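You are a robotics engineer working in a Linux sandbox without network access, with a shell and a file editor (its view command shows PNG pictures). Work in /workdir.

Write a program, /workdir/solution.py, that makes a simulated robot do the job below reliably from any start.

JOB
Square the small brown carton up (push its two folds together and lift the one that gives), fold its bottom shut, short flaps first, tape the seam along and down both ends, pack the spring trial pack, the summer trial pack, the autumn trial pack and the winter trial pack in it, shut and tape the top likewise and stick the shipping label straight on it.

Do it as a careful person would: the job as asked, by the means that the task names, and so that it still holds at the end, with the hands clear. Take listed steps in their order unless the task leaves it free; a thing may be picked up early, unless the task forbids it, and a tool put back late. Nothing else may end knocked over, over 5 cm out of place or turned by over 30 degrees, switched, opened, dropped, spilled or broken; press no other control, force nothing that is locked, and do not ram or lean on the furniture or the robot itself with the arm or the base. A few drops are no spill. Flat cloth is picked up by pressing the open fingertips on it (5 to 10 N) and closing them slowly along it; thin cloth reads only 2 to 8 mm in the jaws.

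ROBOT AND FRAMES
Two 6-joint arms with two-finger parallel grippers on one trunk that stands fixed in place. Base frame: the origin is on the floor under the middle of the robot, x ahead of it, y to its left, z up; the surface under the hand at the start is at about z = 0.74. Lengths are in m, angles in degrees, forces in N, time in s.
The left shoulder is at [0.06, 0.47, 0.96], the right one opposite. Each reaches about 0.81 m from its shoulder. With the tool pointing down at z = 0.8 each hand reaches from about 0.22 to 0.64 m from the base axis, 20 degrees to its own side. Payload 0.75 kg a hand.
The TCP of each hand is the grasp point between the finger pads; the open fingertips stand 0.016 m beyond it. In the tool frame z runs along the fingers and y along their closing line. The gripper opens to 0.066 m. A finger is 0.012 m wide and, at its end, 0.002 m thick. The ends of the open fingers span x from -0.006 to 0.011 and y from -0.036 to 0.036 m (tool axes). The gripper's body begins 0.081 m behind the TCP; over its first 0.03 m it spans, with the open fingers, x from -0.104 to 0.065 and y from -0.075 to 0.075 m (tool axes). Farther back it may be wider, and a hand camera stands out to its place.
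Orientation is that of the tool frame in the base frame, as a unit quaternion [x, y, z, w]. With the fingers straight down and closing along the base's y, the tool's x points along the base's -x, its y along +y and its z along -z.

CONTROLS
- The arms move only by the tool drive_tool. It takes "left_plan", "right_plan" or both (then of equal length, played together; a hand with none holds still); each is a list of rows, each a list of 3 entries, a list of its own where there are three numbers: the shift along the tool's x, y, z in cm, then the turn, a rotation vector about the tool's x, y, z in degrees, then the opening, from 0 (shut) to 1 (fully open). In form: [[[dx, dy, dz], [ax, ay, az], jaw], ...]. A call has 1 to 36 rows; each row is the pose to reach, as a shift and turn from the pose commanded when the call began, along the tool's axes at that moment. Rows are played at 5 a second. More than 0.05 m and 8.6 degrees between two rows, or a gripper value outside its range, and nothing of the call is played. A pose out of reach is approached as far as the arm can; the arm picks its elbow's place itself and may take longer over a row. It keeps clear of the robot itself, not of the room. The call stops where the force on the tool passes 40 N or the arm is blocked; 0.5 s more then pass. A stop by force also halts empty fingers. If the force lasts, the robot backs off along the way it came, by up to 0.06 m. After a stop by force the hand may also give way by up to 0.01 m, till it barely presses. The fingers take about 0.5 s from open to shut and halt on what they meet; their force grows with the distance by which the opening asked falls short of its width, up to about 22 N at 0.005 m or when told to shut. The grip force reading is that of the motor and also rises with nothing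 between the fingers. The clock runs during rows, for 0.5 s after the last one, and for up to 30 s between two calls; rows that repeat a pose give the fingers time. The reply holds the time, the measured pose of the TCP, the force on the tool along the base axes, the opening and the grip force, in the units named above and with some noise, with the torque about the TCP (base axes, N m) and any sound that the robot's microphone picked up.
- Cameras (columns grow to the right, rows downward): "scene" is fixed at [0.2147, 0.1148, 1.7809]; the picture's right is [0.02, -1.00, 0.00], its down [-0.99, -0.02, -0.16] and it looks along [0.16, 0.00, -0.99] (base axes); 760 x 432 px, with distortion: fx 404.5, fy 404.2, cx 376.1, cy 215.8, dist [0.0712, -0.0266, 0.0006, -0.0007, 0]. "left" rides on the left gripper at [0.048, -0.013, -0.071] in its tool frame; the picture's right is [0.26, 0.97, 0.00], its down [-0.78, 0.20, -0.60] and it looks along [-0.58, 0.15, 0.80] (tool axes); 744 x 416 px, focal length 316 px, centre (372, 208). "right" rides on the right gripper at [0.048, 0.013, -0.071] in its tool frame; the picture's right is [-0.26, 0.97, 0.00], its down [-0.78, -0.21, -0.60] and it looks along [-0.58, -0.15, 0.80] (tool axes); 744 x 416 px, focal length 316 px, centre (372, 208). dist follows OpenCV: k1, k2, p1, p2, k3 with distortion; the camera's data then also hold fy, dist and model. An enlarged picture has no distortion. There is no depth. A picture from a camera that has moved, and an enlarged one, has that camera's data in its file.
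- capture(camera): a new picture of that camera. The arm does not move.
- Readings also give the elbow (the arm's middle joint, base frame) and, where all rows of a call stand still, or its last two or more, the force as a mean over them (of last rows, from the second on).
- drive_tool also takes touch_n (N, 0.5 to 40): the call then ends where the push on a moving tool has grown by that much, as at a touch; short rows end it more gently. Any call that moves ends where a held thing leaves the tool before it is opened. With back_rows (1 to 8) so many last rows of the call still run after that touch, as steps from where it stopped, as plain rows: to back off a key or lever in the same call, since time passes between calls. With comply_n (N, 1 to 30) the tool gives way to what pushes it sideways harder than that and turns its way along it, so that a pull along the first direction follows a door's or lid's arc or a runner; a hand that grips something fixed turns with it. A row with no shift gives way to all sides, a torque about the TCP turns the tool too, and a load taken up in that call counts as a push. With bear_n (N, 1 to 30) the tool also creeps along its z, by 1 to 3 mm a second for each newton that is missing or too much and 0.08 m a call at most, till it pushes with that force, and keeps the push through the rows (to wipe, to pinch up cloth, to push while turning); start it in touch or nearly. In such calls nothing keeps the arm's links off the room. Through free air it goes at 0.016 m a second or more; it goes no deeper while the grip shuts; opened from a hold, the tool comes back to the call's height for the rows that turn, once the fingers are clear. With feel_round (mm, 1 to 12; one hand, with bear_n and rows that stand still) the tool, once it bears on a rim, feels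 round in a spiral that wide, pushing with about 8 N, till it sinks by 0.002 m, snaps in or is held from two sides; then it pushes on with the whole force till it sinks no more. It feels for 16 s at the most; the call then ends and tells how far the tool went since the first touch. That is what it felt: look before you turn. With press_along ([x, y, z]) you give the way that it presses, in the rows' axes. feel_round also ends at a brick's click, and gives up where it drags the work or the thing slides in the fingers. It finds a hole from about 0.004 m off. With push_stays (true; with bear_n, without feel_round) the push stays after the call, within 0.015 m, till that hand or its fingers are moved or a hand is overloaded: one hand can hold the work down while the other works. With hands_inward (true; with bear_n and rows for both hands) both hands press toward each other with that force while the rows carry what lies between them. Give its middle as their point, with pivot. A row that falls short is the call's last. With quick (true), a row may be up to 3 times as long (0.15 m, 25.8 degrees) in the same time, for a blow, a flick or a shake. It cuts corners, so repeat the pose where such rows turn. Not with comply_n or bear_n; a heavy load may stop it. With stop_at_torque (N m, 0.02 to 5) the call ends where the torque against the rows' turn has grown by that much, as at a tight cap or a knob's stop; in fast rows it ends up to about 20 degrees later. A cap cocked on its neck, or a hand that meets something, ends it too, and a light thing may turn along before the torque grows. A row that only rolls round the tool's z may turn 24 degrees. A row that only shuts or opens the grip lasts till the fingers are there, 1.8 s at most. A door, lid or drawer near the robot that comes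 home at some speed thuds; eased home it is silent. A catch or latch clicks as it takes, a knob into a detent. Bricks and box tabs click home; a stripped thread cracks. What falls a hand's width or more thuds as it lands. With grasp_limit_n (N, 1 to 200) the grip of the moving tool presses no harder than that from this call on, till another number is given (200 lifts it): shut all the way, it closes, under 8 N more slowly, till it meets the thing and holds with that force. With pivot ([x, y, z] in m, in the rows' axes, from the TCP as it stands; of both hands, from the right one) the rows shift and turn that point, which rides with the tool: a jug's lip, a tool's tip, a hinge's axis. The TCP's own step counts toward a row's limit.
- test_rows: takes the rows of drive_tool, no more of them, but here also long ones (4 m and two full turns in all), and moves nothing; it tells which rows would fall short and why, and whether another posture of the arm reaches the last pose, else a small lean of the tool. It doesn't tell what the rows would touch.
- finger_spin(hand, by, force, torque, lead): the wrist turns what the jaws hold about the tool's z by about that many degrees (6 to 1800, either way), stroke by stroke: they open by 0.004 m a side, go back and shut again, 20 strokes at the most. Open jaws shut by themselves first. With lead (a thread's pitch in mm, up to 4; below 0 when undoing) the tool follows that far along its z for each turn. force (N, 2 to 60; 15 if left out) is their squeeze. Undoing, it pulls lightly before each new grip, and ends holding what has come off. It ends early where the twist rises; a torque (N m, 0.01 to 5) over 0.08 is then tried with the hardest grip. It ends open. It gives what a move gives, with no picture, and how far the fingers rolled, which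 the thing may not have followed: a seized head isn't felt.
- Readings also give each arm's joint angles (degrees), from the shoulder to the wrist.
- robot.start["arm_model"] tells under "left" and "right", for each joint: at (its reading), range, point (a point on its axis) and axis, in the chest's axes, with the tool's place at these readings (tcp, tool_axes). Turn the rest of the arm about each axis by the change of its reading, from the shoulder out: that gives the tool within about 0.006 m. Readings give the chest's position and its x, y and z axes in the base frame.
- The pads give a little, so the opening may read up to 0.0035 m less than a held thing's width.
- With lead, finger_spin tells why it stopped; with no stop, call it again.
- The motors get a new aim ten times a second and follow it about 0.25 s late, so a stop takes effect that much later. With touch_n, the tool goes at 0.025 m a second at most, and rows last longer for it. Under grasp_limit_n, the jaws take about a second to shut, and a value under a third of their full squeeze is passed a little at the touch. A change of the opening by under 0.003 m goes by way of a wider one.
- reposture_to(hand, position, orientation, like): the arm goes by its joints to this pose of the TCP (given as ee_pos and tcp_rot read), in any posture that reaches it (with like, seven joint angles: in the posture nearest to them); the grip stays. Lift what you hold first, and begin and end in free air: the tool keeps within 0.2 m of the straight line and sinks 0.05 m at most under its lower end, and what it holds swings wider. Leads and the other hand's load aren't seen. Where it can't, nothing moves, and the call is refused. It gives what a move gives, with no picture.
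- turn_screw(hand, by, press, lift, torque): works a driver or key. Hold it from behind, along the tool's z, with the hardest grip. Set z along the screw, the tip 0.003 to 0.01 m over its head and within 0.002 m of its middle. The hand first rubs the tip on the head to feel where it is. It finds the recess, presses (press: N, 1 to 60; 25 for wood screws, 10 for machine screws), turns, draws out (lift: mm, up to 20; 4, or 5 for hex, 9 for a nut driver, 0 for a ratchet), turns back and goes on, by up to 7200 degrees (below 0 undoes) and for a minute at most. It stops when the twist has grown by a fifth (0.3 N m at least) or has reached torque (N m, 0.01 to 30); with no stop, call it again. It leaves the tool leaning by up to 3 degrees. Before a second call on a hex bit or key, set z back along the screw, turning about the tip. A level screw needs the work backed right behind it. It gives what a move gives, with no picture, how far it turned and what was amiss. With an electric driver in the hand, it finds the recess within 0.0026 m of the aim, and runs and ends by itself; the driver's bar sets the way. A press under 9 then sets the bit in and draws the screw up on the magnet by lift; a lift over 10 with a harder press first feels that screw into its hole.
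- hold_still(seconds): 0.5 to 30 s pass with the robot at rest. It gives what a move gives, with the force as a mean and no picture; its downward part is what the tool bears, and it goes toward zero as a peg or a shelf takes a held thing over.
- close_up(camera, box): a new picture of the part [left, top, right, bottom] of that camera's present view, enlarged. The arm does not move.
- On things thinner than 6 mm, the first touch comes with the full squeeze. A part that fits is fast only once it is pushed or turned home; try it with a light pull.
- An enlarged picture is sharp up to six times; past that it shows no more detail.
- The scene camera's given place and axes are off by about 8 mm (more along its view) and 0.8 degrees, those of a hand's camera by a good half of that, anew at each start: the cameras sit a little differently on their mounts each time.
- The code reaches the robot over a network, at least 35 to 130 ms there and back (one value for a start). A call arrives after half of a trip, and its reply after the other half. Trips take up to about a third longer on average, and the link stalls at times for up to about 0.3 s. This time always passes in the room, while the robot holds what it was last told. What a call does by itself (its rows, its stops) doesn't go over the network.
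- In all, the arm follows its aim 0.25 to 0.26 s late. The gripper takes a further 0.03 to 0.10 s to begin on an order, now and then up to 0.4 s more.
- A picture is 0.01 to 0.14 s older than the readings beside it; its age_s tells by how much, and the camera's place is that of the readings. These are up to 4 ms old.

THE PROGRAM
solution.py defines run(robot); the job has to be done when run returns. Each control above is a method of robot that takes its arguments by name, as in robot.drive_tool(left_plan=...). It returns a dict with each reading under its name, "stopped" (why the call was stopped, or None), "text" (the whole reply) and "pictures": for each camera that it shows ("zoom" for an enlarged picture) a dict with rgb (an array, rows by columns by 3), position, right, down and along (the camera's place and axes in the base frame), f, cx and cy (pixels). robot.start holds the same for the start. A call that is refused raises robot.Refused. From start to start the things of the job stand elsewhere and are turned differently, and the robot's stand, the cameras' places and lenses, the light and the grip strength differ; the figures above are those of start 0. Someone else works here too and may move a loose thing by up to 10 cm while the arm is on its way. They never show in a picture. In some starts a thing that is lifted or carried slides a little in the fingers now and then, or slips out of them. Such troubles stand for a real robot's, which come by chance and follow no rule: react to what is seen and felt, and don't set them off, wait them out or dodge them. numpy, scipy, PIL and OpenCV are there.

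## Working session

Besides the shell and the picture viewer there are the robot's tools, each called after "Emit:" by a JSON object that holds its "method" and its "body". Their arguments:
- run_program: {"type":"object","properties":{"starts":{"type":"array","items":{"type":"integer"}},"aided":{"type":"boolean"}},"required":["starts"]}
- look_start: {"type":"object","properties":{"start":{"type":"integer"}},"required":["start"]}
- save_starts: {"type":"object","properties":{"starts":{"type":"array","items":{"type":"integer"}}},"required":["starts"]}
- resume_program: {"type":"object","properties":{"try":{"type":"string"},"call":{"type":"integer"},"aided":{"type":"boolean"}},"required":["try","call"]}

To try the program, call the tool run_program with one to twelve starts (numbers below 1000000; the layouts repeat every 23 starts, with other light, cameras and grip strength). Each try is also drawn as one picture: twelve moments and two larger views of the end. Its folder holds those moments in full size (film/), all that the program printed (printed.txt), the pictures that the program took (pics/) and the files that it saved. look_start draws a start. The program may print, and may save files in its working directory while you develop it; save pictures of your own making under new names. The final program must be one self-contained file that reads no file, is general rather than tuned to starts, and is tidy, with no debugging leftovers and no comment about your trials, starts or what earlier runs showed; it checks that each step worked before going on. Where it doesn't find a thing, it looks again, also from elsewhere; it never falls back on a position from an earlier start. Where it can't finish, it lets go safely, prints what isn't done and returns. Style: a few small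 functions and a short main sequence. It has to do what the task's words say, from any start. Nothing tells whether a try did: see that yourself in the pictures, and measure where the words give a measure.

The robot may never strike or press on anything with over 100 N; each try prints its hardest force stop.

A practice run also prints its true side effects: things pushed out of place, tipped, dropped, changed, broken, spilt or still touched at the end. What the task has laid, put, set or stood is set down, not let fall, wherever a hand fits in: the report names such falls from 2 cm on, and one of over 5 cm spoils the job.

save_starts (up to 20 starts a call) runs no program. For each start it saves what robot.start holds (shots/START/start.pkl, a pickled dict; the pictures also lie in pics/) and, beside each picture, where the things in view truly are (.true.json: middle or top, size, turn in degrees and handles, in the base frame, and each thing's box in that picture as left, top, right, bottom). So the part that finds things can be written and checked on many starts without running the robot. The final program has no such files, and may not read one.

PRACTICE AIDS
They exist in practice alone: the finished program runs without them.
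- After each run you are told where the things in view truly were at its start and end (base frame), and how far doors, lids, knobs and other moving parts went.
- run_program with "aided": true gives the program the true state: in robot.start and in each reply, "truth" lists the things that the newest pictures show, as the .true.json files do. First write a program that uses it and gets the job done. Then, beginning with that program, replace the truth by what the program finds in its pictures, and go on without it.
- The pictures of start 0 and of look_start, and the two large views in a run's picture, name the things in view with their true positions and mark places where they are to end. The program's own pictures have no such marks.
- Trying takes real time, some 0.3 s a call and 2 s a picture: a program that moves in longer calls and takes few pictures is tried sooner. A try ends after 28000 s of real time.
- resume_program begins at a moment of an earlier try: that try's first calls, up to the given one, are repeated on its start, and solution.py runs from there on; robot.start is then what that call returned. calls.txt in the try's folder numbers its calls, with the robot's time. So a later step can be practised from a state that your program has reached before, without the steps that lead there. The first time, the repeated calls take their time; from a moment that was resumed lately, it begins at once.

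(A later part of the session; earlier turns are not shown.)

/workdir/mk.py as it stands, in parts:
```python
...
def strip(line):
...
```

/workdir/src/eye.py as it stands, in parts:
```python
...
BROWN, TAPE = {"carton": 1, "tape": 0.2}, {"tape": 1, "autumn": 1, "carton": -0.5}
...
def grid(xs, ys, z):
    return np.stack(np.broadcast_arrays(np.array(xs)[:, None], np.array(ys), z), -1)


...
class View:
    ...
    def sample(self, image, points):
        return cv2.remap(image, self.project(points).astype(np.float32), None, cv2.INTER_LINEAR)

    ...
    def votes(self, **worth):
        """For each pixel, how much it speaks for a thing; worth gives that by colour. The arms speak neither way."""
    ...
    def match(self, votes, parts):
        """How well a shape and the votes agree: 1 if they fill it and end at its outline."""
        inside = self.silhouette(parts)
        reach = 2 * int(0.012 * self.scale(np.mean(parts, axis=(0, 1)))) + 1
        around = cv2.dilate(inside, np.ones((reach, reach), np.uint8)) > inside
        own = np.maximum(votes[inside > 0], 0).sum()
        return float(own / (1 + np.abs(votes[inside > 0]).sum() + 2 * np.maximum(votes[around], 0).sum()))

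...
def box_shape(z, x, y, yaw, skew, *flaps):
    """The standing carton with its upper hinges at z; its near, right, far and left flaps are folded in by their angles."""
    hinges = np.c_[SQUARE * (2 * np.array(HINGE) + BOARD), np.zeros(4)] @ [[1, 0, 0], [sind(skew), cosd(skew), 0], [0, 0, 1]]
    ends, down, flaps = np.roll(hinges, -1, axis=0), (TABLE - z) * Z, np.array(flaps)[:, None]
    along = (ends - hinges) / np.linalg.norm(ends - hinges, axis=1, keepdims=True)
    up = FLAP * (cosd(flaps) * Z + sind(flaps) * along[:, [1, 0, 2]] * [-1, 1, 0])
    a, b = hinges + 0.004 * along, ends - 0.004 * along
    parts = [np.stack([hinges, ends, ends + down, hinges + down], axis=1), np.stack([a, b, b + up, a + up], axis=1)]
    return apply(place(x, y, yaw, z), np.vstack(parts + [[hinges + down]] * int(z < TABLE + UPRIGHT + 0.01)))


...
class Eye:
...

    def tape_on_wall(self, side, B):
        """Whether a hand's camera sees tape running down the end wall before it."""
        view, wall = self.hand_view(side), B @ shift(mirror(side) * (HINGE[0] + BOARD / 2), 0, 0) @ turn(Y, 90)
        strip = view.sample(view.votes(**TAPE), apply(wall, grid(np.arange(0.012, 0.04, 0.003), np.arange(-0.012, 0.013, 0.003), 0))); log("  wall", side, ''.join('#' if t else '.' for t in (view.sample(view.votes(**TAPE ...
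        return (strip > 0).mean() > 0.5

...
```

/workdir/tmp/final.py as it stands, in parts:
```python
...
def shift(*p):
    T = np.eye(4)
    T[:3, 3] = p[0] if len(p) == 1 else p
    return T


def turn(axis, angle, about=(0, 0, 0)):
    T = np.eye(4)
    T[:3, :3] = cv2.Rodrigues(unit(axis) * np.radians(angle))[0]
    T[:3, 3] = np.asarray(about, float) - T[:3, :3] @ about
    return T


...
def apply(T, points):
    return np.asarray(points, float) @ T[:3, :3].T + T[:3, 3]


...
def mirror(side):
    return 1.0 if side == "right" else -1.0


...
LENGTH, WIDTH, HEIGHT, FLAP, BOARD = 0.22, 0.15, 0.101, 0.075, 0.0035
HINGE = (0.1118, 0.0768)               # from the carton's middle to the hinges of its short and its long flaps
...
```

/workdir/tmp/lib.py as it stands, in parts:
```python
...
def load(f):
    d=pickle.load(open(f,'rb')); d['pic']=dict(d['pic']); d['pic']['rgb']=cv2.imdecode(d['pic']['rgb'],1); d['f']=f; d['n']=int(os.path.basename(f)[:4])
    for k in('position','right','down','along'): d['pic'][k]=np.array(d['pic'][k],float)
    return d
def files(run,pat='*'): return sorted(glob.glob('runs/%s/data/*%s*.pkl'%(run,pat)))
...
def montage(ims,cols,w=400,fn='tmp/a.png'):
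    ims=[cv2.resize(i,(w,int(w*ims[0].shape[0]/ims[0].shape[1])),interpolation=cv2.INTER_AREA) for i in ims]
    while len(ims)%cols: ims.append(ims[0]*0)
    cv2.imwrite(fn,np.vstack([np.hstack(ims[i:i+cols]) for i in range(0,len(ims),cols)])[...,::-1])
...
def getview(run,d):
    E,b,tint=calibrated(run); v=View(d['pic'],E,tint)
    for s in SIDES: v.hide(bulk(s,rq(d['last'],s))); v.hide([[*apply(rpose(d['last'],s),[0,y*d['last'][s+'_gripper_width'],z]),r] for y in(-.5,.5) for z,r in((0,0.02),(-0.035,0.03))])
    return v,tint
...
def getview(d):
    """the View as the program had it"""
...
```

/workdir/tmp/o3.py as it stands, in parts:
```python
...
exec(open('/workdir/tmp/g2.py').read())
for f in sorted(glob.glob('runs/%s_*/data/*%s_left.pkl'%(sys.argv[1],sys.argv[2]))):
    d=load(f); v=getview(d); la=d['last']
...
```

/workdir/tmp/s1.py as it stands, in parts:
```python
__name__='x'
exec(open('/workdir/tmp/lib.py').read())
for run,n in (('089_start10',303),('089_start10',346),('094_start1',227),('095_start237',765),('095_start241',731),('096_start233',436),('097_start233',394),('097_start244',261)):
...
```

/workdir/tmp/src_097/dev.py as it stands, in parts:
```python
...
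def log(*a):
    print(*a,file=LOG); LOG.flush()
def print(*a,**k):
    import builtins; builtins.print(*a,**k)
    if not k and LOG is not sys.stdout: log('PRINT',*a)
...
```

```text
truly, at the start (base frame, m): spring trial pack middle [0.322, 0.327, 0.76], turned 33.0 degrees; small brown carton inside top [0.291, -0.086, 0.818], turned -77.0 degrees; summer trial pack middle [0.319, 0.205, 0.76], turned 76.0 degrees; autumn trial pack middle [0.445, 0.356, 0.76], turned 1.0 degrees; winter trial pack middle [0.443, 0.155, 0.76], turned -104.0 degrees; shipping label middle [0.588, 0.224, 0.815], turned -79.0 degrees; small brown carton left wall middle [0.327, -0.042, 0.748], turned to 2.0 degrees (shut 90.0, open 0.0); small brown carton left top flap middle [0.409, -0.022, 0.748], turned to 0.0 degrees (shut 90.0, open 0.0); small brown carton front top flap middle [0.421, -0.055, 0.742], turned to 0.0 degrees (shut 90.0, open 0.0); small brown carton left bottom flap middle [0.244, -0.061, 0.748], turned to 0.0 degrees (shut 90.0, open 0.0); small brown carton front bottom flap middle [0.248, -0.096, 0.742], turned to 0.0 degrees (shut 90.0, open 0.0); small brown carton back wall middle [0.37, -0.222, 0.751], turned to 178.0 degrees (shut 90.0, open 0.0); small brown carton back top flap middle [0.456, -0.201, 0.751], turned to 0.0 degrees (shut 90.0, open 0.0); small brown carton back bottom flap middle [0.283, -0.242, 0.751], turned to 0.0 degrees (shut 90.0, open 0.0); label feeder middle [0.614, 0.229, 0.777], turned -79.0 degrees; leaflet middle [0.753, -0.119, 0.873], turned -77.0 degrees
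truly, at the end (base frame, m): small brown carton middle [0.442, -0.083, 0.792], turned -47.0 degrees; shipping label middle [0.409, -0.117, 0.845], turned -138.0 degrees; small brown carton back top flap middle [0.358, -0.162, 0.843], turned to 89.7 degrees (shut 90.0, open 0.0); small brown carton back wall middle [0.33, -0.188, 0.792], turned to 90.8 degrees (shut 90.0, open 0.0); small brown carton right top flap middle [0.436, -0.19, 0.839], turned to 90.0 degrees (shut 90.0, open 0.0); small brown carton right wall middle [0.462, -0.218, 0.792], turned to 89.2 degrees (shut 90.0, open 0.0); red tape gun middle [0.521, -0.446, 0.769], turned 19.0 degrees; small brown carton front top flap middle [0.414, -0.109, 0.843], turned to 90.3 degrees (shut 90.0, open 0.0); small brown carton left top flap middle [0.336, -0.081, 0.839], turned to 90.0 degrees (shut 90.0, open 0.0); small brown carton left wall middle [0.31, -0.053, 0.792], turned to 89.2 degrees (shut 90.0, open 0.0)
truly, parts that move: small brown carton left wall turns from 90 (shut) to 0 (open) degrees: 2 at the start, 2 to 135 on the way, 89.2 at the end; small brown carton left top flap turns from 90 (shut) to 0 (open) degrees: 0 at the start, 0 to 98.1 on the way, 90 at the end; small brown carton front top flap turns from 90 (shut) to 0 (open) degrees: 0 at the start, -51.7 to 90.3 on the way, 90.3 at the end; small brown carton left bottom flap turns from 90 (shut) to 0 (open) degrees: 0 at the start, -6.8 to 104.9 on the way, 89.7 at the end; small brown carton front bottom flap turns from 90 (shut) to 0 (open) degrees: 0 at the start, 0 to 90.3 on the way, 90 at the end; small brown carton back wall turns from 90 (shut) to 0 (open) degrees: 178 at the start, 45 to 178 on the way, 90.8 at the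 end; small brown carton back top flap turns from 90 (shut) to 0 (open) degrees: 0 at the start, -5 to 90.3 on the way, 89.7 at the end; small brown carton back bottom flap turns from 90 (shut) to 0 (open) degrees: 0 at the start, 0 to 90.3 on the way, 90 at the end
pack: a finger has come down on the summer pack
The label lies 1.1 degrees off the carton's length.

start 263: the program ran to its end; ended at 1078 s after 624 calls; force stops 0; side effects: none; picture: runs/098_start263/film.png
truly, at the start (base frame, m): spring trial pack middle [0.246, 0.255, 0.76], turned -58.0 degrees; small brown carton inside top [0.272, -0.116, 0.818], turned -56.0 degrees; summer trial pack middle [0.389, 0.41, 0.76], turned -66.0 degrees; autumn trial pack middle [0.405, 0.235, 0.76], turned -62.0 degrees; winter trial pack middle [0.312, 0.11, 0.76], turned -147.0 degrees; shipping label middle [0.526, 0.193, 0.815], turned -108.0 degrees; small brown carton left top flap middle [0.36, -0.015, 0.748], turned to 0.0 degrees (shut 90.0, open 0.0); small brown carton front top flap middle [0.383, -0.042, 0.742], turned to 0.0 degrees (shut 90.0, open 0.0); small brown carton left wall middle [0.289, -0.062, 0.748], turned to 2.0 degrees (shut 90.0, open 0.0); small brown carton left bottom flap middle [0.218, -0.109, 0.748], turned to 0.0 degrees (shut 90.0, open 0.0); small brown carton front bottom flap middle [0.235, -0.14, 0.742], turned to 0.0 degrees (shut 90.0, open 0.0); small brown carton back top flap middle [0.466, -0.167, 0.751], turned to 0.0 degrees (shut 90.0, open 0.0); small brown carton back wall middle [0.392, -0.216, 0.751], turned to 178.0 degrees (shut 90.0, open 0.0); label feeder middle [0.551, 0.185, 0.777], turned -108.0 degrees; small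 brown carton back bottom flap middle [0.318, -0.265, 0.751], turned to 0.0 degrees (shut 90.0, open 0.0); leaflet middle [0.748, -0.153, 0.873], turned -95.0 degrees
truly, at the end (base frame, m): small brown carton middle [0.436, -0.083, 0.792], turned -48.0 degrees; shipping label middle [0.406, -0.121, 0.845], turned -138.0 degrees; red tape gun middle [0.433, -0.419, 0.769], turned 23.0 degrees; small brown carton back top flap middle [0.351, -0.161, 0.843], turned to 89.8 degrees (shut 90.0, open 0.0); small brown carton back wall middle [0.323, -0.187, 0.792], turned to 91.0 degrees (shut 90.0, open 0.0); small brown carton right top flap middle [0.428, -0.19, 0.839], turned to 90.0 degrees (shut 90.0, open 0.0); small brown carton right wall middle [0.454, -0.218, 0.792], turned to 89.0 degrees (shut 90.0, open 0.0); small brown carton front top flap middle [0.407, -0.108, 0.843], turned to 90.3 degrees (shut 90.0, open 0.0); small brown carton back bottom flap middle [0.351, -0.161, 0.742], turned to 90.0 degrees (shut 90.0, open 0.0); small brown carton left top flap middle [0.33, -0.08, 0.839], turned to 90.0 degrees (shut 90.0, open 0.0); small brown carton left wall middle [0.304, -0.052, 0.792], turned to 89.0 degrees (shut 90.0, open 0.0); label feeder middle [0.551, 0.185, 0.777], turned -108.0 degrees
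truly, parts that move: small brown carton left top flap turns from 90 (shut) to 0 (open) degrees: 0 at the start, 0 to 98.1 on the way, 90 at the end; small brown carton front top flap turns from 90 (shut) to 0 (open) degrees: 0 at the start, -51.6 to 90.3 on the way, 90.3 at the end; small brown carton left wall turns from 90 (shut) to 0 (open) degrees: 2 at the start, 2 to 135 on the way, 89 at the end; small brown carton left bottom flap turns from 90 (shut) to 0 (open) degrees: 0 at the start, -7 to 104.4 on the way, 89.7 at the end; small brown carton front bottom flap turns from 90 (shut) to 0 (open) degrees: 0 at the start, 0 to 90.3 on the way, 90 at the end; small brown carton back top flap turns from 90 (shut) to 0 (open) degrees: 0 at the start, -4.1 to 90.3 on the way, 89.8 at the end; small brown carton back wall turns from 90 (shut) to 0 (open) degrees: 178 at the start, 45 to 178 on the way, 91 at the end; small brown carton back bottom flap turns from 90 (shut) to 0 (open) degrees: 0 at the start, 0 to 90.3 on the way, 90 at the end
The label lies 0.0 degrees off the carton's length.

start 264: the program ran to its end; ended at 1270 s after 740 calls; force stops 0; side effects: none; picture: runs/098_start264/film.png
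truly, at the start (base frame, m): spring trial pack middle [0.31, 0.357, 0.76], turned -109.0 degrees; small brown carton inside top [0.343, -0.122, 0.818], turned -88.0 degrees; summer trial pack middle [0.29, 0.193, 0.76], turned 73.0 degrees; autumn trial pack middle [0.442, 0.344, 0.76], turned 149.0 degrees; winter trial pack middle [0.438, 0.142, 0.76], turned 128.0 degrees; shipping label middle [0.575, 0.172, 0.815], turned -97.0 degrees; small brown carton left wall middle [0.386, -0.085, 0.748], turned to 2.0 degrees (shut 90.0, open 0.0); small brown carton left bottom flap middle [0.301, -0.088, 0.748], turned to 0.0 degrees (shut 90.0, open 0.0); small brown carton front bottom flap middle [0.298, -0.123, 0.742], turned to 0.0 degrees (shut 90.0, open 0.0); small brown carton left top flap middle [0.471, -0.083, 0.748], turned to 0.0 degrees (shut 90.0, open 0.0); small brown carton front top flap middle [0.476, -0.118, 0.742], turned to 0.0 degrees (shut 90.0, open 0.0); label feeder middle [0.601, 0.168, 0.777], turned -97.0 degrees; small brown carton back wall middle [0.392, -0.27, 0.751], turned to 178.0 degrees (shut 90.0, open 0.0); small brown carton back bottom flap middle [0.303, -0.273, 0.751], turned to 0.0 degrees (shut 90.0, open 0.0); small brown carton back top flap middle [0.48, -0.267, 0.751], turned to 0.0 degrees (shut 90.0, open 0.0); leaflet middle [0.728, -0.207, 0.873], turned -93.0 degrees
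truly, at the end (base frame, m): small brown carton middle [0.435, -0.078, 0.792], turned -46.0 degrees; shipping label middle [0.4, -0.114, 0.845], turned -136.0 degrees; red tape gun middle [0.42, -0.496, 0.769], turned 18.0 degrees; small brown carton back top flap middle [0.353, -0.159, 0.843], turned to 89.7 degrees (shut 90.0, open 0.0); small brown carton back wall middle [0.325, -0.185, 0.792], turned to 90.3 degrees (shut 90.0, open 0.0); small brown carton right top flap middle [0.432, -0.184, 0.839], turned to 90.0 degrees (shut 90.0, open 0.0); small brown carton right wall middle [0.458, -0.212, 0.792], turned to 89.7 degrees (shut 90.0, open 0.0); small brown carton front top flap middle [0.408, -0.104, 0.843], turned to 90.3 degrees (shut 90.0, open 0.0); small brown carton left top flap middle [0.329, -0.079, 0.839], turned to 90.0 degrees (shut 90.0, open 0.0); small brown carton left wall middle [0.302, -0.052, 0.792], turned to 89.7 degrees (shut 90.0, open 0.0)
truly, parts that move: small brown carton left wall turns from 90 (shut) to 0 (open) degrees: 2 at the start, 2 to 135 on the way, 89.7 at the end; small brown carton left bottom flap turns from 90 (shut) to 0 (open) degrees: 0 at the start, -7.1 to 104.7 on the way, 89.7 at the end; small brown carton front bottom flap turns from 90 (shut) to 0 (open) degrees: 0 at the start, -1.5 to 90.3 on the way, 90 at the end; small brown carton left top flap turns from 90 (shut) to 0 (open) degrees: 0 at the start, 0 to 98.1 on the way, 90 at the end; small brown carton front top flap turns from 90 (shut) to 0 (open) degrees: 0 at the start, -51.8 to 90.3 on the way, 90.3 at the end; small brown carton back wall turns from 90 (shut) to 0 (open) degrees: 178 at the start, 45 to 178 on the way, 90.3 at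 the end; small brown carton back bottom flap turns from 90 (shut) to 0 (open) degrees: 0 at the start, -1.5 to 90.3 on the way, 90 at the end; small brown carton back top flap turns from 90 (shut) to 0 (open) degrees: 0 at the start, -3 to 90.3 on the way, 89.7 at the end
tape seam: the tape gun has slipped out of the fingers
The label lies 0.5 degrees off the carton's length.
```

```bash
cd /workdir; for d in runs/098_*; do echo "=== $d"; grep -E "astride|  pull \[|held_gun|NOT SEEN|  tape|  wall|GAVE|FINI|CRASH|PRINT|LIMIT" $d/log.txt | sed -E 's/  held_gun #[0-9]+ swing /g /; s/ [0-9.]+s$//; s/tape #{41}/tape ok/' | awk '/wall/{n=gsub(/#/,""); printf "%s %d; ",$2,n; next} {printf "%s;", substr($0,1,70)} END{print ""}' | sed -E 's/ +/ /g'; done
```

```text
=== runs/098_start253
 astride -5 0;g -2.0 lat -10 true -9 tilt 5 m0.93;g -2.0 lat -1 true -0 tilt 1 m0.93;g 1.6 lat 7 true 3 tilt -3 m0.87;g 2.6 lat 0 true -7 tilt -1 m0.81; tape ok;left 28; right 28; astride -5 -1;g -0.4 lat -3 true -1 tilt 3 m0.93;g 1.5 lat -1 true -3 tilt -1 m0.88; tape ok;left 22; right 32; PRINT The label lies 1.0 degrees off the carton's length.;FINISHED call 664 t 1090.7;
=== runs/098_start254
 astride 4 3;g -1.9 lat -9 true -8 tilt 4 m0.95;g -1.8 lat -4 true -2 tilt 1 m0.95;g 0.1 lat 8 true 10 tilt -1 m0.90;g 0.5 lat 4 true 4 tilt -0 m0.87; tape ok;left 28; right 26; LIMIT left -99.0 [0.6146 0.3187 1. ] [ 15. 55. 24. 1. 101. 1; LIMIT left -99.0 [0.6143 0.3187 0.9776] [ 14. 60. 15. 2. 107. 1; LIMIT left -99.0 [0.6142 0.3185 1.0001] [ 14. 60. 15. 2. 107. 1;PRINT pack: a pose is out of reach; LIMIT left -99.0 [0.6136 0.3161 0.9688] [ 14. 56. 26. 2. 101. 1; LIMIT left -99.0 [0.6135 0.3166 0.959 ] [ 14. 58. 15. 2. 108. 1; LIMIT left -99.0 [0.6137 0.3166 0.969 ] [ 14. 58. 15. 2. 108. 1; LIMIT left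 -99.0 [0.6136 0.3161 1.03 ] [ 14. 59. 14. 2. 109. 1; LIMIT left -99.0 [0.6066 0.3175 1. ] [15. 50. 33. 1. 97. 14.]; LIMIT left -99.0 [0.6067 0.3178 1.0001] [ 15. 57. 16. 1. 109. 1;PRINT pack: a pose is out of reach; LIMIT left -99.0 [0.6051 0.3176 0.9923] [ 15. 56. 20. 1. 108. 1; LIMIT left -99.0 [0.6051 0.3176 1.03 ] [ 15. 58. 14. 1. 111. 1; LIMIT left -99.0 [0.6024 0.3197 1. ] [ 15. 51. 26. 0. 103. 1; LIMIT left -99.0 [0.5948 0.2948 0.9842] [ 14. 56. 15. 1. 110. 1; astride -4 1;g -1.5 lat -9 true -12 tilt 4 m0.95;g -1.3 lat -4 true -6 tilt 1 m0.95;g -2.6 lat -7 true -11 tilt 3 m0.93;g -2.1 lat -0 true -4 tilt 1 m0.92; tape ok;left 32; right 32; PRINT The label lies 0.6 degrees off the carton's length.;FINISHED call 723 t 1233.9;
=== runs/098_start255
 astride 8 7;g 9.8 lat 20 true 20 tilt -7 m0.95;g 8.4 lat -4 true -5 tilt -0 m0.96;g 6.6 lat -6 true -6 tilt 2 m0.94;g 6.9 lat 0 true 1 tilt 1 m0.94; tape ok;left 28; right 17; PRINT pack: a finger has come down on the summer pack; LIMIT left -99.0 [0.6145 0.374 1. ] [ 10. 52. 22. 0. 10;PRINT pack: a pose is out of reach; LIMIT left -99.0 [0.6152 0.3741 1.0008] [ 10. 59. 14. 1. 11; LIMIT left -99.0 [0.6152 0.3741 1.03 ] [ 10. 59. 13. 1. 11;PRINT pack: the summer pack has slipped out of the fingers; LIMIT left -99.0 [0.6107 0.3769 1.03 ] [ 10. 53. 25. 0. 10; astride 0 5;g 9.4 lat 20 true 20 tilt -7 m0.93;g 9.7 lat -3 true -5 tilt -2 m0.94;g 7.1 lat -11 true -13 tilt 1 m0.95;g 7.6 lat 0 true -1 tilt -1 m0.91; tape ok;left 23; right 11; PRINT tape seam: the tape does not run down both ends; astride -12 5;g 7.6 lat 21 true 19 tilt -5 m0.91;g 10.2 lat -4 true -5 tilt -2 m0.93;g 9.1 lat -11 true -13 tilt 0 m0.93;g 8.7 lat -0 true -4 tilt -0 m0.93;g 6.4 lat -13 true -15 tilt 3 m0.86;g 6.9 lat -4 true -5 tilt -0 m0.93; tape ok;left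 22; right 10; PRINT tape seam: the tape does not run down both ends; astride -12 5;g 6.6 lat 20 true 20 tilt -4 m0.91;g 9.4 lat 1 true -2 tilt -3 m0.93;g 8.8 lat -12 true -13 tilt 0 m0.93;g 8.0 lat -3 true -4 tilt -0 m0.94;g 8.0 lat -9 true -17 tilt 1 m0.78;g 5.9 lat -11 true -11 tilt 3 m0.95;g 6.0 lat -1 true -0 tilt 1 m0.94; tape ok;left 22; right 18; PRINT tape seam: the tape does not run down both ends;GAVE UP taping the top the tape does not run down both ends;
=== runs/098_start256
 astride 1 7;g -1.6 lat -9 true -7 tilt 4 m0.97;g -1.2 lat -2 true -1 tilt 1 m0.97;g -2.9 lat -4 true -5 tilt 2 m0.93; tape ok;left 28; right 24; astride 0 5;g -3.7 lat -15 true -15 tilt 6 m0.96;g -3.3 lat -3 true -2 tilt 1 m0.95;g -4.5 lat -8 true -9 tilt 2 m0.93;g -4.2 lat -0 true -1 tilt 0 m0.92; tape ok;left 25; right 32; PRINT The label lies 0.8 degrees off the carton's length.;FINISHED call 666 t 1089.4;
=== runs/098_start257
 astride 13 10;g -1.7 lat -12 true -12 tilt 5 m0.93;g -1.7 lat -2 true -3 tilt 1 m0.94;g -0.3 lat 3 true -0 tilt -0 m0.93; tape ok;left 25; right 26; astride 1 8;g -0.3 lat -11 true -10 tilt 3 m0.94;g -0.2 lat -4 true -4 tilt 1 m0.94;g -0.1 lat -4 true -3 tilt 1 m0.92; tape ok;left 26; right 32; PRINT The label lies 0.0 degrees off the carton's length.;FINISHED call 642 t 1077.8;
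=== runs/098_start258
 astride 2 9;g -2.1 lat -9 true -7 tilt 5 m0.94;g -1.6 lat -1 true -0 tilt 1 m0.94;g -2.6 lat -2 true -1 tilt 1 m0.91; tape ok;left 26; right 28; astride 0 7;g -2.0 lat -12 true -11 tilt 5 m0.93;g -1.9 lat -3 true -2 tilt 1 m0.92;g -4.0 lat -13 true -12 tilt 3 m0.92;g -3.2 lat 0 true 1 tilt 0 m0.89; tape ok;left 24; right 32; PRINT The label lies 1.7 degrees off the carton's length.;FINISHED call 648 t 1051.7;
=== runs/098_start259
 pull [-0.06 0. 0. ]; astride 1 9;g -2.3 lat -7 true -9 tilt 5 m0.96;g -2.5 lat -4 true -3 tilt 1 m0.96;g -2.4 lat -2 true -2 tilt 1 m0.95; tape ok;left 29; right 24; PRINT pack: a finger has come down on the spring pack; astride 6 8;g 6.3 lat 13 true 10 tilt -4 m0.97;g 5.3 lat -5 true -6 tilt 1 m0.98;g 4.7 lat -4 true -8 tilt 1 m0.97; tape ok;left 22; right 32; PRINT The label lies 0.5 degrees off the carton's length.;FINISHED call 689 t 1113.7;
=== runs/098_start260
 astride 11 10;g 6.9 lat 20 true 20 tilt -4 m0.95;g 5.8 lat -4 true -4 tilt 1 m0.94;g 5.0 lat -0 true 1 tilt 1 m0.92; tape ok;left 27; right 26; PRINT pack: the autumn pack is not between the fingers; astride -2 8;g 6.5 lat 11 true 12 tilt -4 m0.94;g 6.0 lat -3 true -1 tilt 1 m0.93;g 5.4 lat -4 true -2 tilt 2 m0.95; tape ok;left 22; right 32; PRINT The label lies 0.0 degrees off the carton's length.;FINISHED call 668 t 1102.4;
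=== runs/098_start261
 astride 19 15;g -4.0 lat -13 true -15 tilt 7 m0.93;g -3.4 lat -0 true -5 tilt 0 m0.93;g -4.9 lat -3 true -6 tilt 2 m0.88; tape ok;left 24; right 27; astride 6 13;g -3.8 lat -21 true -19 tilt 6 m0.93;g -3.3 lat -2 true -1 tilt 1 m0.92;g -4.0 lat -9 true -9 tilt 2 m0.91;g -3.8 lat -2 true -1 tilt 1 m0.86; tape ok;left 30; right 32; PRINT The label lies 0.1 degrees off the carton's length.;FINISHED call 648 t 1078.0;
=== runs/098_start262
 astride 4 15;g -1.1 lat 1 true -3 tilt 4 m0.98;g 1.5 lat 7 true 3 tilt -1 m0.98;g 1.0 lat -3 true -9 tilt 1 m0.94; tape ok;left 25; right 21; PRINT pack: a finger has come down on the summer pack; astride 3 13;g -2.2 lat -13 true -10 tilt 5 m0.98;g -1.9 lat -3 true -2 tilt 1 m0.98;g -0.2 lat 0 true 0 tilt -0 m0.98; tape ok;left 21; right 32; PRINT The label lies 1.1 degrees off the carton's length.;FINISHED call 659 t 1098.7;
=== runs/098_start263
 astride 13 16;g 8.0 lat 29 true 21 tilt -5 m0.90;g 6.8 lat -7 true -11 tilt 1 m0.93;g 6.7 lat 0 true -5 tilt 0 m0.93;g 6.2 lat -4 true -8 tilt 2 m0.93; tape ok;left 25; right 25; astride 6 14;g 8.5 lat 23 true 23 tilt -6 m0.93;g 7.8 lat -6 true -5 tilt 0 m0.96;g 6.4 lat -11 true -9 tilt 2 m0.96;g 6.5 lat -2 true -1 tilt 1 m0.94; tape ok;left 21; right 32; PRINT The label lies 0.0 degrees off the carton's length.;FINISHED call 624 t 1076.5;
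=== runs/098_start264
 astride 2 9;g 7.0 lat 19 true 21 tilt -5 m0.92;g 6.2 lat -3 true -2 tilt 0 m0.93;g 5.6 lat 2 true 1 tilt 2 m0.91;PRINT tape seam: the tape gun has slipped out of the fingers; astride -14 9;g 5.2 lat 16 true 17 tilt -3 m0.93;g 6.6 lat -4 true -4 tilt -1 m0.92;g 6.4 lat 2 true 2 tilt 1 m0.90; tape ok;left 29; right 27; astride 3 6;g 6.8 lat 16 true 16 tilt -4 m0.91;g 6.4 lat -3 true -1 tilt 0 m0.91;g 4.9 lat -7 true -5 tilt 2 m0.93;g 5.4 lat -2 true -1 tilt 1 m0.92; tape ok;left 29; right 32; PRINT The label lies 0.5 degrees off the carton's length.;FINISHED call 740 t 1268.6;
```

```bash
cd /workdir && cat > tmp/ends.py <<'E'
__name__='x'
exec(open('/workdir/tmp/lib.py').read())
ims=[]
for r in sorted(glob.glob('runs/%s_*'%sys.argv[1])):
    f=files(r[5:],'zoom')[-1]; im=load(f)['pic']['rgb'].copy(); cv2.putText(im,r[14:],(4,30),0,1,(255,255,0),2); ims.append(im)
montage(ims,4,450)
E
python3 tmp/ends.py 098
```

```text
(no output)
```

View /workdir/tmp/a.png

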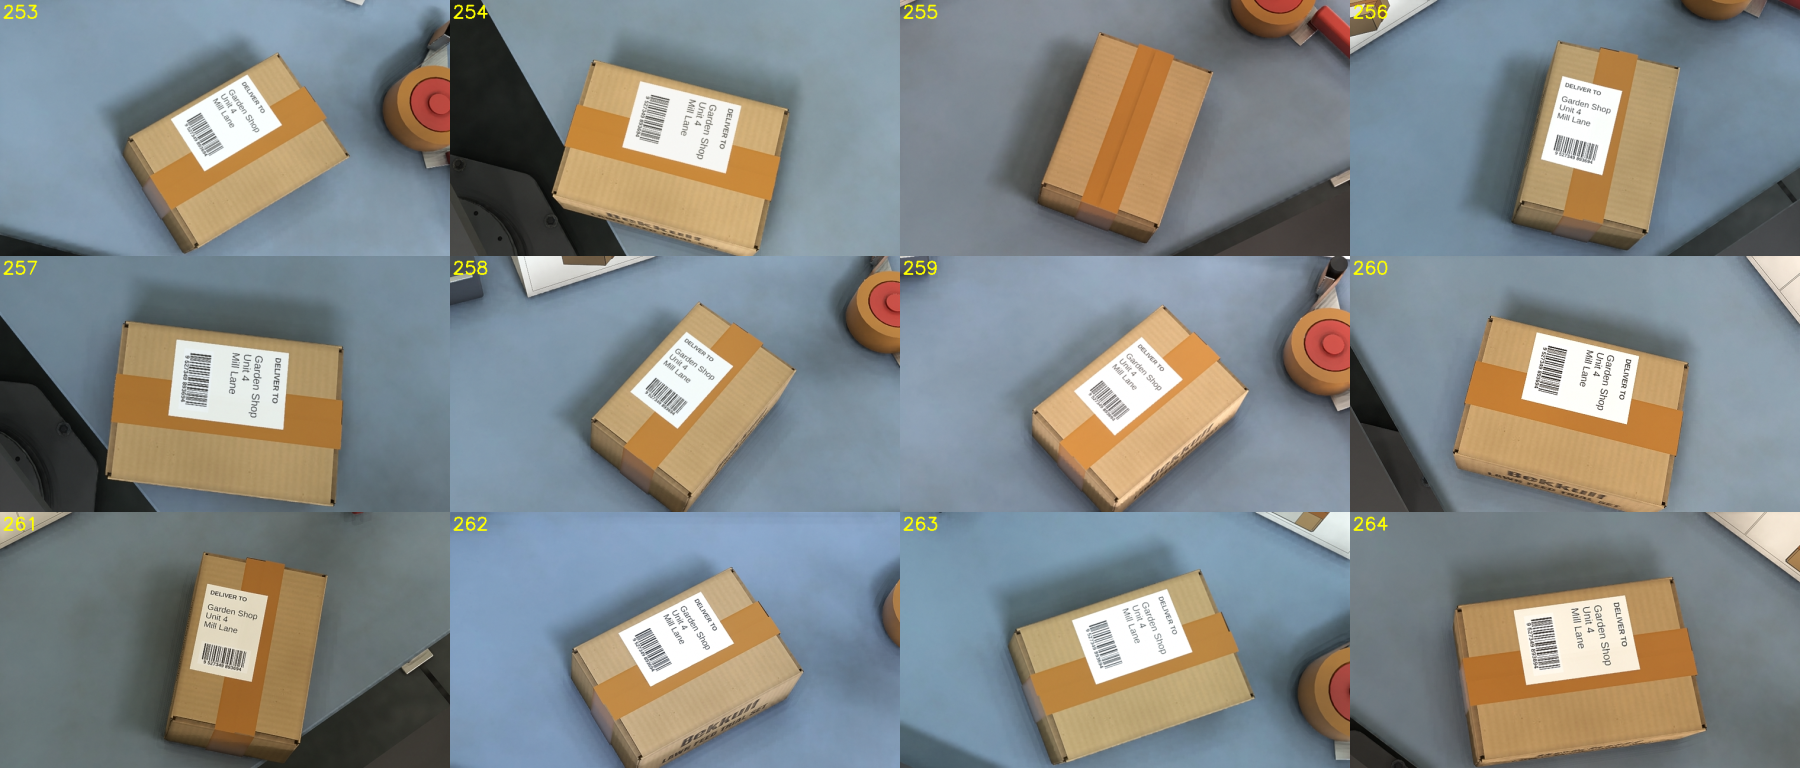

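```bash
cd /workdir && cat > tmp/w2.py <<'E'
__name__='x'
exec(open('/workdir/tmp/lib.py').read())
ims=[]
for r in sys.argv[1:]:
  for f in files(r.replace('_','_start'),'tape_on_wall'):
    d=load(f); v=getview(d); B=d['eye']['standing']; s=d['camera']
    wall=B@shift(mirror(s)*(HINGE[0]+BOARD/2),0,0)@turn(Y,90); P=apply(wall,grid(np.arange(-0.03,0.11,0.0005),np.arange(-0.06,0.06,0.0005),0))
    im=v.sample(v.rgb,P); vo=cv2.cvtColor(np.uint8(127+127*np.clip(v.sample(v.votes(**TAPE),P),-1,1)),cv2.COLOR_GRAY2RGB)
    for a in (im,vo): cv2.rectangle(a,(96,84),(144,140),(255,0,255),1)
    cv2.putText(im,'%s %d%s'%(r[4:],d['n'],s[0]),(2,20),0,.6,(255,255,0),2); ims.append(np.vstack([im,vo]))
montage(ims,8,230)
E
python3 tmp/w2.py 098_255 098_262 098_263; grep -E "  wall" runs/098_start255/log.txt; grep -h "end #" runs/098_*/log.txt | sed 's/.*label/label/'
```

```text
  wall left ############################....
  wall right #################...............
  wall left #######################.........
  wall right #####.....................######
  wall left ..######################........
  wall right ####......................######
  wall left ..######################........
  wall right #####..............#############
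label [0.003 0.034 0.   ] 1 0
label [0.004 0.029 0.   ] 1 0
label [0.005 0.025 0.   ] -1 0
label [-0.001  0.026  0.   ] -1 0
label [0.005 0.025 0.   ] -1 0
label [0.001 0.025 0.   ] 0 0
label [0.001 0.034 0.   ] 1 0
label [0.011 0.028 0.   ] -1 0
label [0.001 0.029 0.   ] -1 0
label [0.007 0.029 0.   ] 0 0
label [0.001 0.027 0.   ] 0 0
```

View /workdir/tmp/a.png

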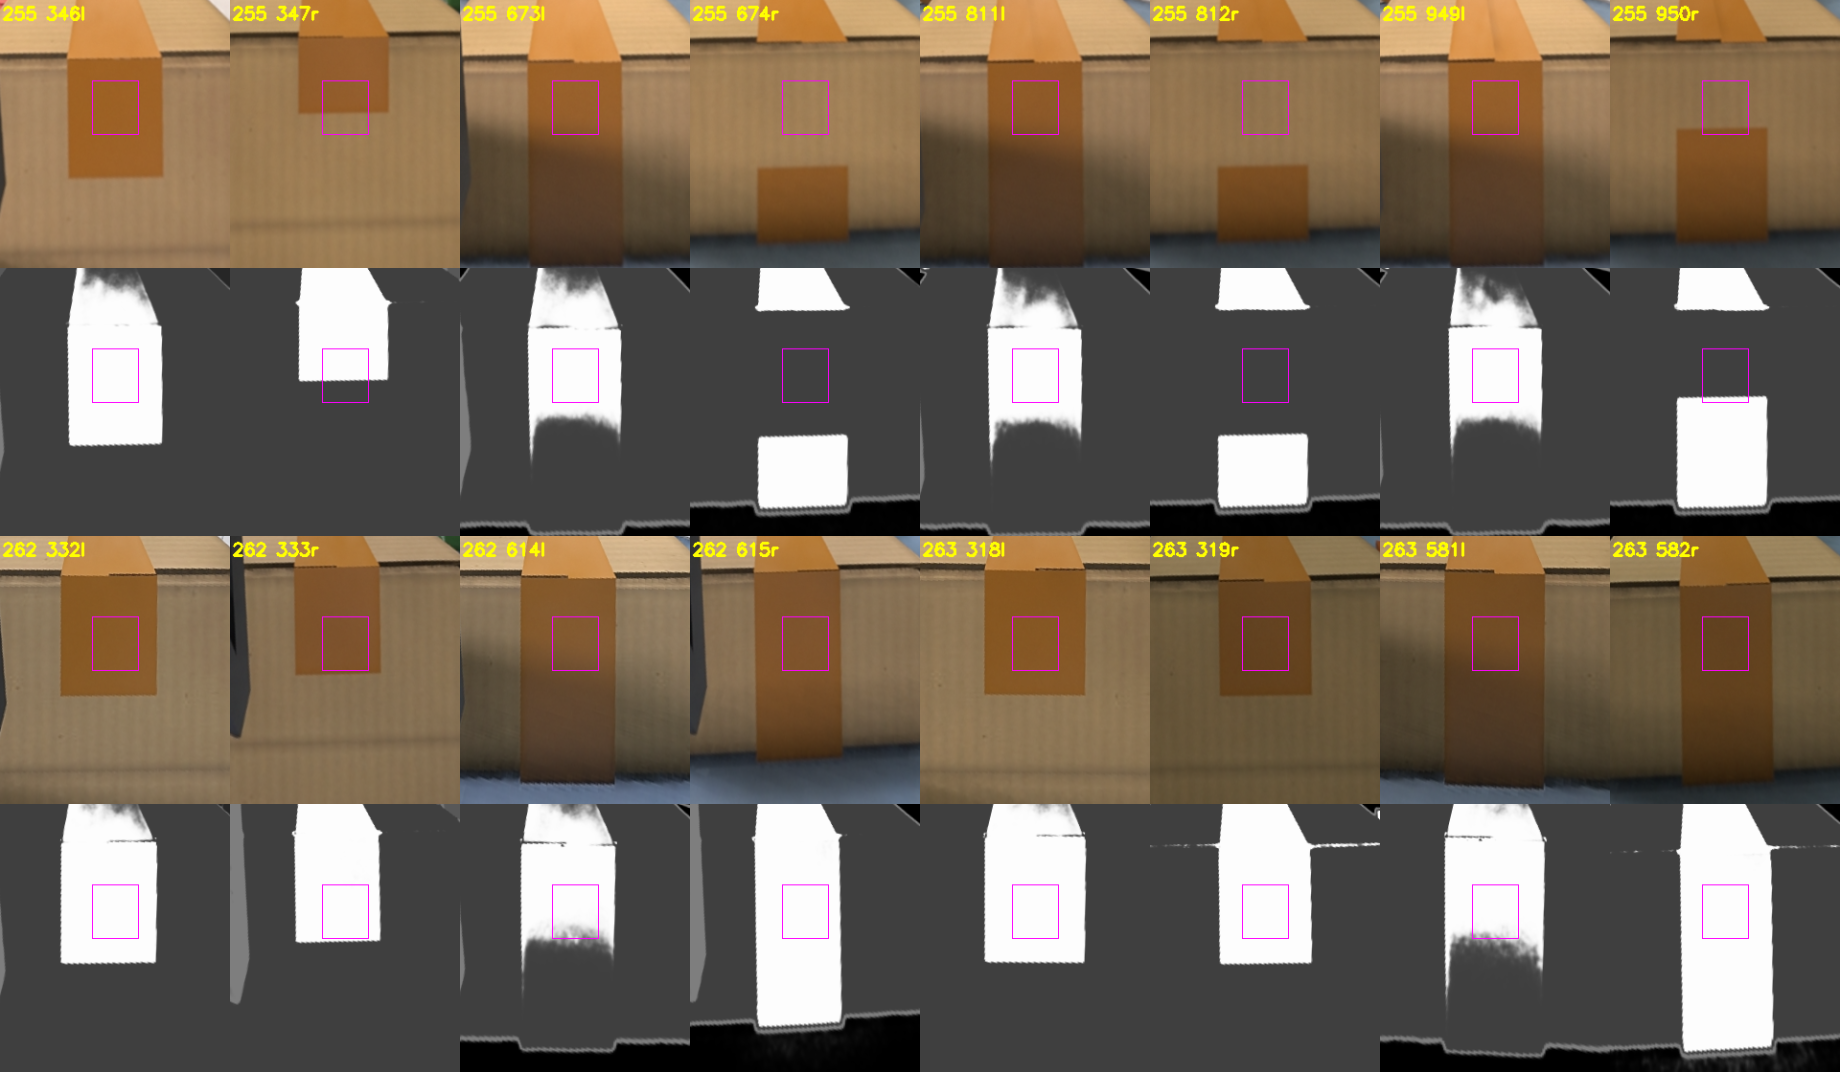

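```bash
cd /workdir && cat > tmp/g4.py <<'E'
import re,sys
for run in sys.argv[1:]:
  run=run.replace('_','_start'); rows=[]; print(run)
  for l in open('/workdir/runs/%s/log.txt'%run):
    m=re.match(r'   #(\d+) want \[ *(-?\d+) +(-?\d+) +(-?\d+)\] err \[ *(-?\d+) +(-?\d+) +(-?\d+)\] read \[ *(-?\d+) +(-?\d+) +(-?\d+)\] +F \[ *(-?\d+) +(-?\d+) +(-?\d+)\]',l)
    if m and m.group(2)=='125':
        v=list(map(int,m.groups())); rows.append('%d,%d,%d/%d%s'%(*v[7:10],v[10],'*' if 'RIP' in l else ''))
    elif rows: print('  ',' '.join(rows)); rows=[]
E
python3 tmp/g4.py 098_255 098_253 098_260 098_262 098_263 098_264; grep -E "box #.*shut|bias|cal " runs/098_start255/log.txt
```

```text
098_start255
   110,-2,-55/14 104,-2,-47/8 101,-1,-34/7 101,1,-22/8 101,1,-13/6* 101,1,-5/7 101,1,2/8 101,2,9/7* 100,1,15/7
   107,-3,-60/12* 98,-3,-48/8 97,-1,-30/6 97,0,-19/7 97,0,-10/6 97,1,-2/7 97,1,5/8 97,1,11/7 97,1,19/6
   109,-3,-61/13* 101,-3,-49/9 98,-1,-32/8 98,0,-20/7 98,1,-11/7 98,1,-3/8 98,1,4/7 98,2,11/7 97,2,20/7
   102,-3,-59/11* 96,-5,-46/7 95,-2,-28/5 95,1,-17/6 96,1,-9/7 96,1,-1/7 95,1,6/6 95,1,13/5 95,0,19/7
   109,-3,-58/13* 100,-3,-48/8 98,-2,-33/7 98,0,-20/7 98,1,-10/8 98,0,-3/7 98,1,4/7 98,0,11/7 96,2,22/7
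   99,-4,-60/11* 94,-4,-44/6 94,-1,-28/6 94,1,-15/5 94,1,-7/6 94,2,0/7 94,0,7/5 93,1,15/5 93,0,20/6
098_start253
   107,-2,-56/12* 107,-4,-50/8 106,0,-35/9 106,0,-24/9* 106,2,-15/8 106,0,-9/8* 107,0,-3/9 78,5,20/1* 63,3,28/1
   108,-5,-60/13* 107,-5,-52/9
   106,-2,-35/8* 106,-1,-24/10 106,3,-17/9 106,1,-10/9* 106,-1,-3/8 63,3,20/-1* 61,3,36/1
098_start260
   108,-4,-55/13 108,-4,-47/9 107,1,-32/9* 107,1,-25/9 107,1,-16/9* 107,1,-10/9 107,0,-3/9 107,0,5/9* 107,1,13/8
   111,-5,-60/11* 110,-4,-50/10 110,-1,-37/10*
   110,0,-28/10* 110,0,-20/9 109,1,-10/10* 109,1,-4/10 109,0,1/9* 109,0,9/10
098_start262
   104,-1,-58/13 101,-3,-48/8 101,-1,-32/8 100,1,-21/8* 100,0,-12/8* 100,1,-4/8 100,1,3/8* 100,1,9/8 99,2,19/8
   105,-5,-61/11* 100,-5,-48/8
   99,-3,-32/7* 99,0,-20/6* 99,1,-11/8 99,1,-4/7 99,1,4/7* 98,1,10/8 95,3,22/6*
098_start263
   111,-3,-56/14 110,-3,-50/10 107,-1,-35/9 106,0,-25/9* 106,0,-18/9 106,0,-8/9* 106,1,-4/9 106,2,8/7* 106,0,11/8
   109,-3,-61/14* 109,-5,-51/10 105,-2,-36/9*
   104,1,-25/9* 103,1,-16/9* 103,0,-8/9 104,0,0/9 103,0,7/9* 104,1,15/9
098_start264
   109,-1,-54/14 108,-2,-47/10 107,1,-33/8 107,1,-26/9* 107,1,-17/9 106,1,-9/10* 106,1,-2/9 107,0,6/8* 106,1,14/8
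   110,0,-50/14 109,0,-47/10 108,1,-35/10 107,0,-25/9* 107,1,-17/9* 107,1,-9/8 106,1,-3/9 106,2,6/8* 106,1,12/9
   110,-4,-61/14* 107,-3,-51/8 104,-2,-36/10*
   104,1,-24/9* 103,2,-14/9 104,1,-7/8* 104,1,0/9 103,0,7/10* 103,0,14/8
  cal llllllllrrrrrrrr [0.3 6.5 0.7 0.7 0.6 0.2 0.5 0.4 0.6 0.4 0.2 0.3 0.5 2.3 0.6 0.2 0.3 0.6] sure 0.78
  bias left [-0.1 -0.1 -0.2 -0.7  0.8  2.9]
  bias right [ 0.9  0.1 -0.3 -1.1 -1.1 -0.6]
  box #245 shut 0.363 -0.138 -43 f[89 89] true [90, 90, 90, 90] w90 t90 err (1 4 -0.2) m0.97 0.8s
  box #342 shut 0.368 -0.141 -43 f[88 89] true [90, 90, 90, 90] w90 t90 err (3 0 0.2) m0.97 0.5s
  box #349 shut 0.369 -0.141 -42 f[89 88] true [90, 90, 90, 90] w90 t90 err (3 0 0.5) m0.97 0.5s
  box #351 shut 0.365 -0.138 -43 f[88 88] true [90, 90, 90, 90] w90 t90 err (-1 4 0.4) m0.98 0.5s
  box #358 shut 0.358 0.007 -85 f[87 90] true [90, 90, 90, 90] w90 t90 err (2 2 0.5) m0.97 0.6s
  box #360 shut 0.358 0.007 -86 f[87 90] true [90, 90, 90, 90] w90 t90 err (2 2 0.4) m0.97 0.7s
  box #571 shut 0.369 -0.139 -47 f[88 88] true [90, 90, 90, 90] w90 t90 err (-1 4 -0.0) m0.98 0.5s
  box #669 shut 0.372 -0.143 -47 f[88 89] true [90, 90, 90, 90] w90 t90 err (2 2 0.0) m0.96 0.5s
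  box #691 shut 0.371 -0.141 -47 f[89 88] true [90, 90, 90, 90] w90 t90 err (1 3 0.0) m0.98 0.5s
  box #807 shut 0.373 -0.144 -47 f[88 89] true [89, 90, 90, 90] w90 t90 err (3 1 0.2) m0.96 0.5s
  box #829 shut 0.371 -0.142 -47 f[88 88] true [89, 90, 90, 90] w90 t90 err (1 4 0.0) m0.97 0.6s
  box #945 shut 0.373 -0.145 -47 f[87 88] true [89, 90, 90, 90] w90 t90 err (2 1 0.4) m0.96 0.8s
```

```bash
cd /workdir && cat > tmp/g5.py <<'E'
__name__='x'
exec(open('/workdir/tmp/lib.py').read())
for r in sorted(glob.glob('runs/%s_*'%sys.argv[1])):
  rows=[]; grasp=''; sw=''; prev=None; k=0
  for l in open(r+'/log.txt'):
    if 'grasp [' in l: grasp=l.strip()[6:]
    if 'held_gun' in l and not rows: sw=l.split()[3]
    m=re.match(r'   #(\d+) want \[ *(-?\d+) +(-?\d+) +(-?\d+)\] err \[ *(-?\d+) +(-?\d+) +(-?\d+)\] read \[ *(-?\d+) +(-?\d+) +(-?\d+)\] +F \[ *(-?\d+) +(-?\d+) +(-?\d+)\]',l)
    if m and m.group(2)=='125':
        v=list(map(int,m.groups())); la=pickle.load(open(r+'/ck/%d.pkl'%v[0],'rb'))[0]['last']
        rows.append((v[7],v[10],1000*la['right_gripper_width'],la['right_finger_force'],'RIP' in l))
    elif rows and 'heard' not in l:
        a=np.array(rows,float); print(r[14:],grasp,'swing',sw,'u %.0f F %.1f w %.1f gf %.1f'%tuple(a[2:7,:4].mean(0)),'rips',int(a[:,4].sum())); rows=[]
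E
python3 tmp/g5.py 098
```

```text
253 [-0.0061  0.0003 -0.0003] 0.022 swing -2.0 u 106 F 8.6 w 23.1 gf 33.0 rips 4
253 [-0.0069 -0.0004 -0.0003] 0.0219 swing -0.4 u 106 F 8.8 w 23.5 gf 33.1 rips 4
254 [-0.009  -0.0012  0.0006] 0.0219 swing -1.8 u 107 F 8.0 w 23.0 gf 32.9 rips 3
254 [-0.0085 -0.0013 -0.0002] 0.0216 swing -1.3 u 100 F 7.2 w 23.8 gf 32.9 rips 6
255 [ 0.0053  0.0009 -0.0003] 0.0221 swing 8.4 u 101 F 7.2 w 25.4 gf 20.9 rips 2
255 [0.0048 0.0005 0.0003] 0.0219 swing 9.7 u 97 F 6.8 w 27.0 gf 21.0 rips 1
255 [0.0061 0.0002 0.0007] 0.0218 swing 10.2 u 98 F 7.4 w 26.5 gf 20.9 rips 1
255 [0.0061 0.0002 0.0007] 0.0218 swing 8.7 u 95 F 6.2 w 26.6 gf 21.0 rips 1
255 [0.0052 0.0007 0.0004] 0.0221 swing 9.4 u 98 F 7.2 w 26.3 gf 20.8 rips 1
255 [0.0052 0.0007 0.0004] 0.0221 swing 8.0 u 94 F 5.8 w 27.0 gf 21.0 rips 1
256 [ 0.0028 -0.0006  0.0001] 0.0219 swing -1.2 u 103 F 8.2 w 24.2 gf 29.8 rips 4
256 [ 0.0027 -0.001   0.0003] 0.0217 swing -3.3 u 102 F 7.2 w 23.8 gf 30.1 rips 5
257 [ 0.0012  0.0055 -0.0013] 0.0216 swing -1.7 u 107 F 8.4 w 23.3 gf 33.0 rips 3
257 [ 0.0035  0.006  -0.0012] 0.022 swing -0.2 u 107 F 8.4 w 23.0 gf 32.8 rips 5
258 [ 0.0037  0.0028 -0.0007] 0.0218 swing -1.6 u 101 F 7.2 w 24.5 gf 28.2 rips 3
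258 [0.0045 0.0015 0.0004] 0.0217 swing -1.9 u 100 F 7.2 w 24.8 gf 28.1 rips 5
259 [ 0.007  -0.0009  0.0008] 0.0219 swing -2.5 u 103 F 7.2 w 23.0 gf 28.1 rips 4
259 [ 0.0032 -0.0019 -0.0006] 0.0221 swing 5.3 u 106 F 8.6 w 23.7 gf 28.3 rips 5
260 [-0.0063 -0.0019  0.0012] 0.022 swing 5.8 u 107 F 9.0 w 23.1 gf 33.2 rips 3
260 [-0.0065 -0.0024 -0.0004] 0.022 swing 6.0 u 110 F 9.8 w 23.2 gf 32.9 rips 5
261 [ 0.0051  0.0055 -0.0002] 0.0217 swing -3.4 u 106 F 7.8 w 23.5 gf 32.9 rips 4
261 [ 0.0061  0.0046 -0.0005] 0.0216 swing -3.3 u 106 F 8.0 w 23.4 gf 33.2 rips 5
262 [ 0.0034  0.0002 -0.0009] 0.0218 swing -1.1 u 100 F 8.0 w 24.0 gf 26.0 rips 3
262 [ 0.004   0.0011 -0.0002] 0.0221 swing -1.9 u 99 F 7.0 w 24.5 gf 26.0 rips 5
263 [ 0.0064 -0.0036 -0.0004] 0.0217 swing 6.7 u 106 F 9.0 w 24.0 gf 26.0 rips 3
263 [ 0.0067 -0.0027  0.0012] 0.0217 swing 7.8 u 104 F 9.0 w 24.8 gf 25.8 rips 5
264 [-0.0101 -0.0045  0.0006] 0.0219 swing 6.2 u 107 F 9.0 w 23.5 gf 27.9 rips 3
264 [-0.0121 -0.0025 -0.0005] 0.0218 swing 6.6 u 107 F 9.0 w 23.9 gf 28.0 rips 3
264 [-0.0123 -0.0043  0.0007] 0.0218 swing 6.4 u 104 F 9.0 w 24.6 gf 28.0 rips 5
```

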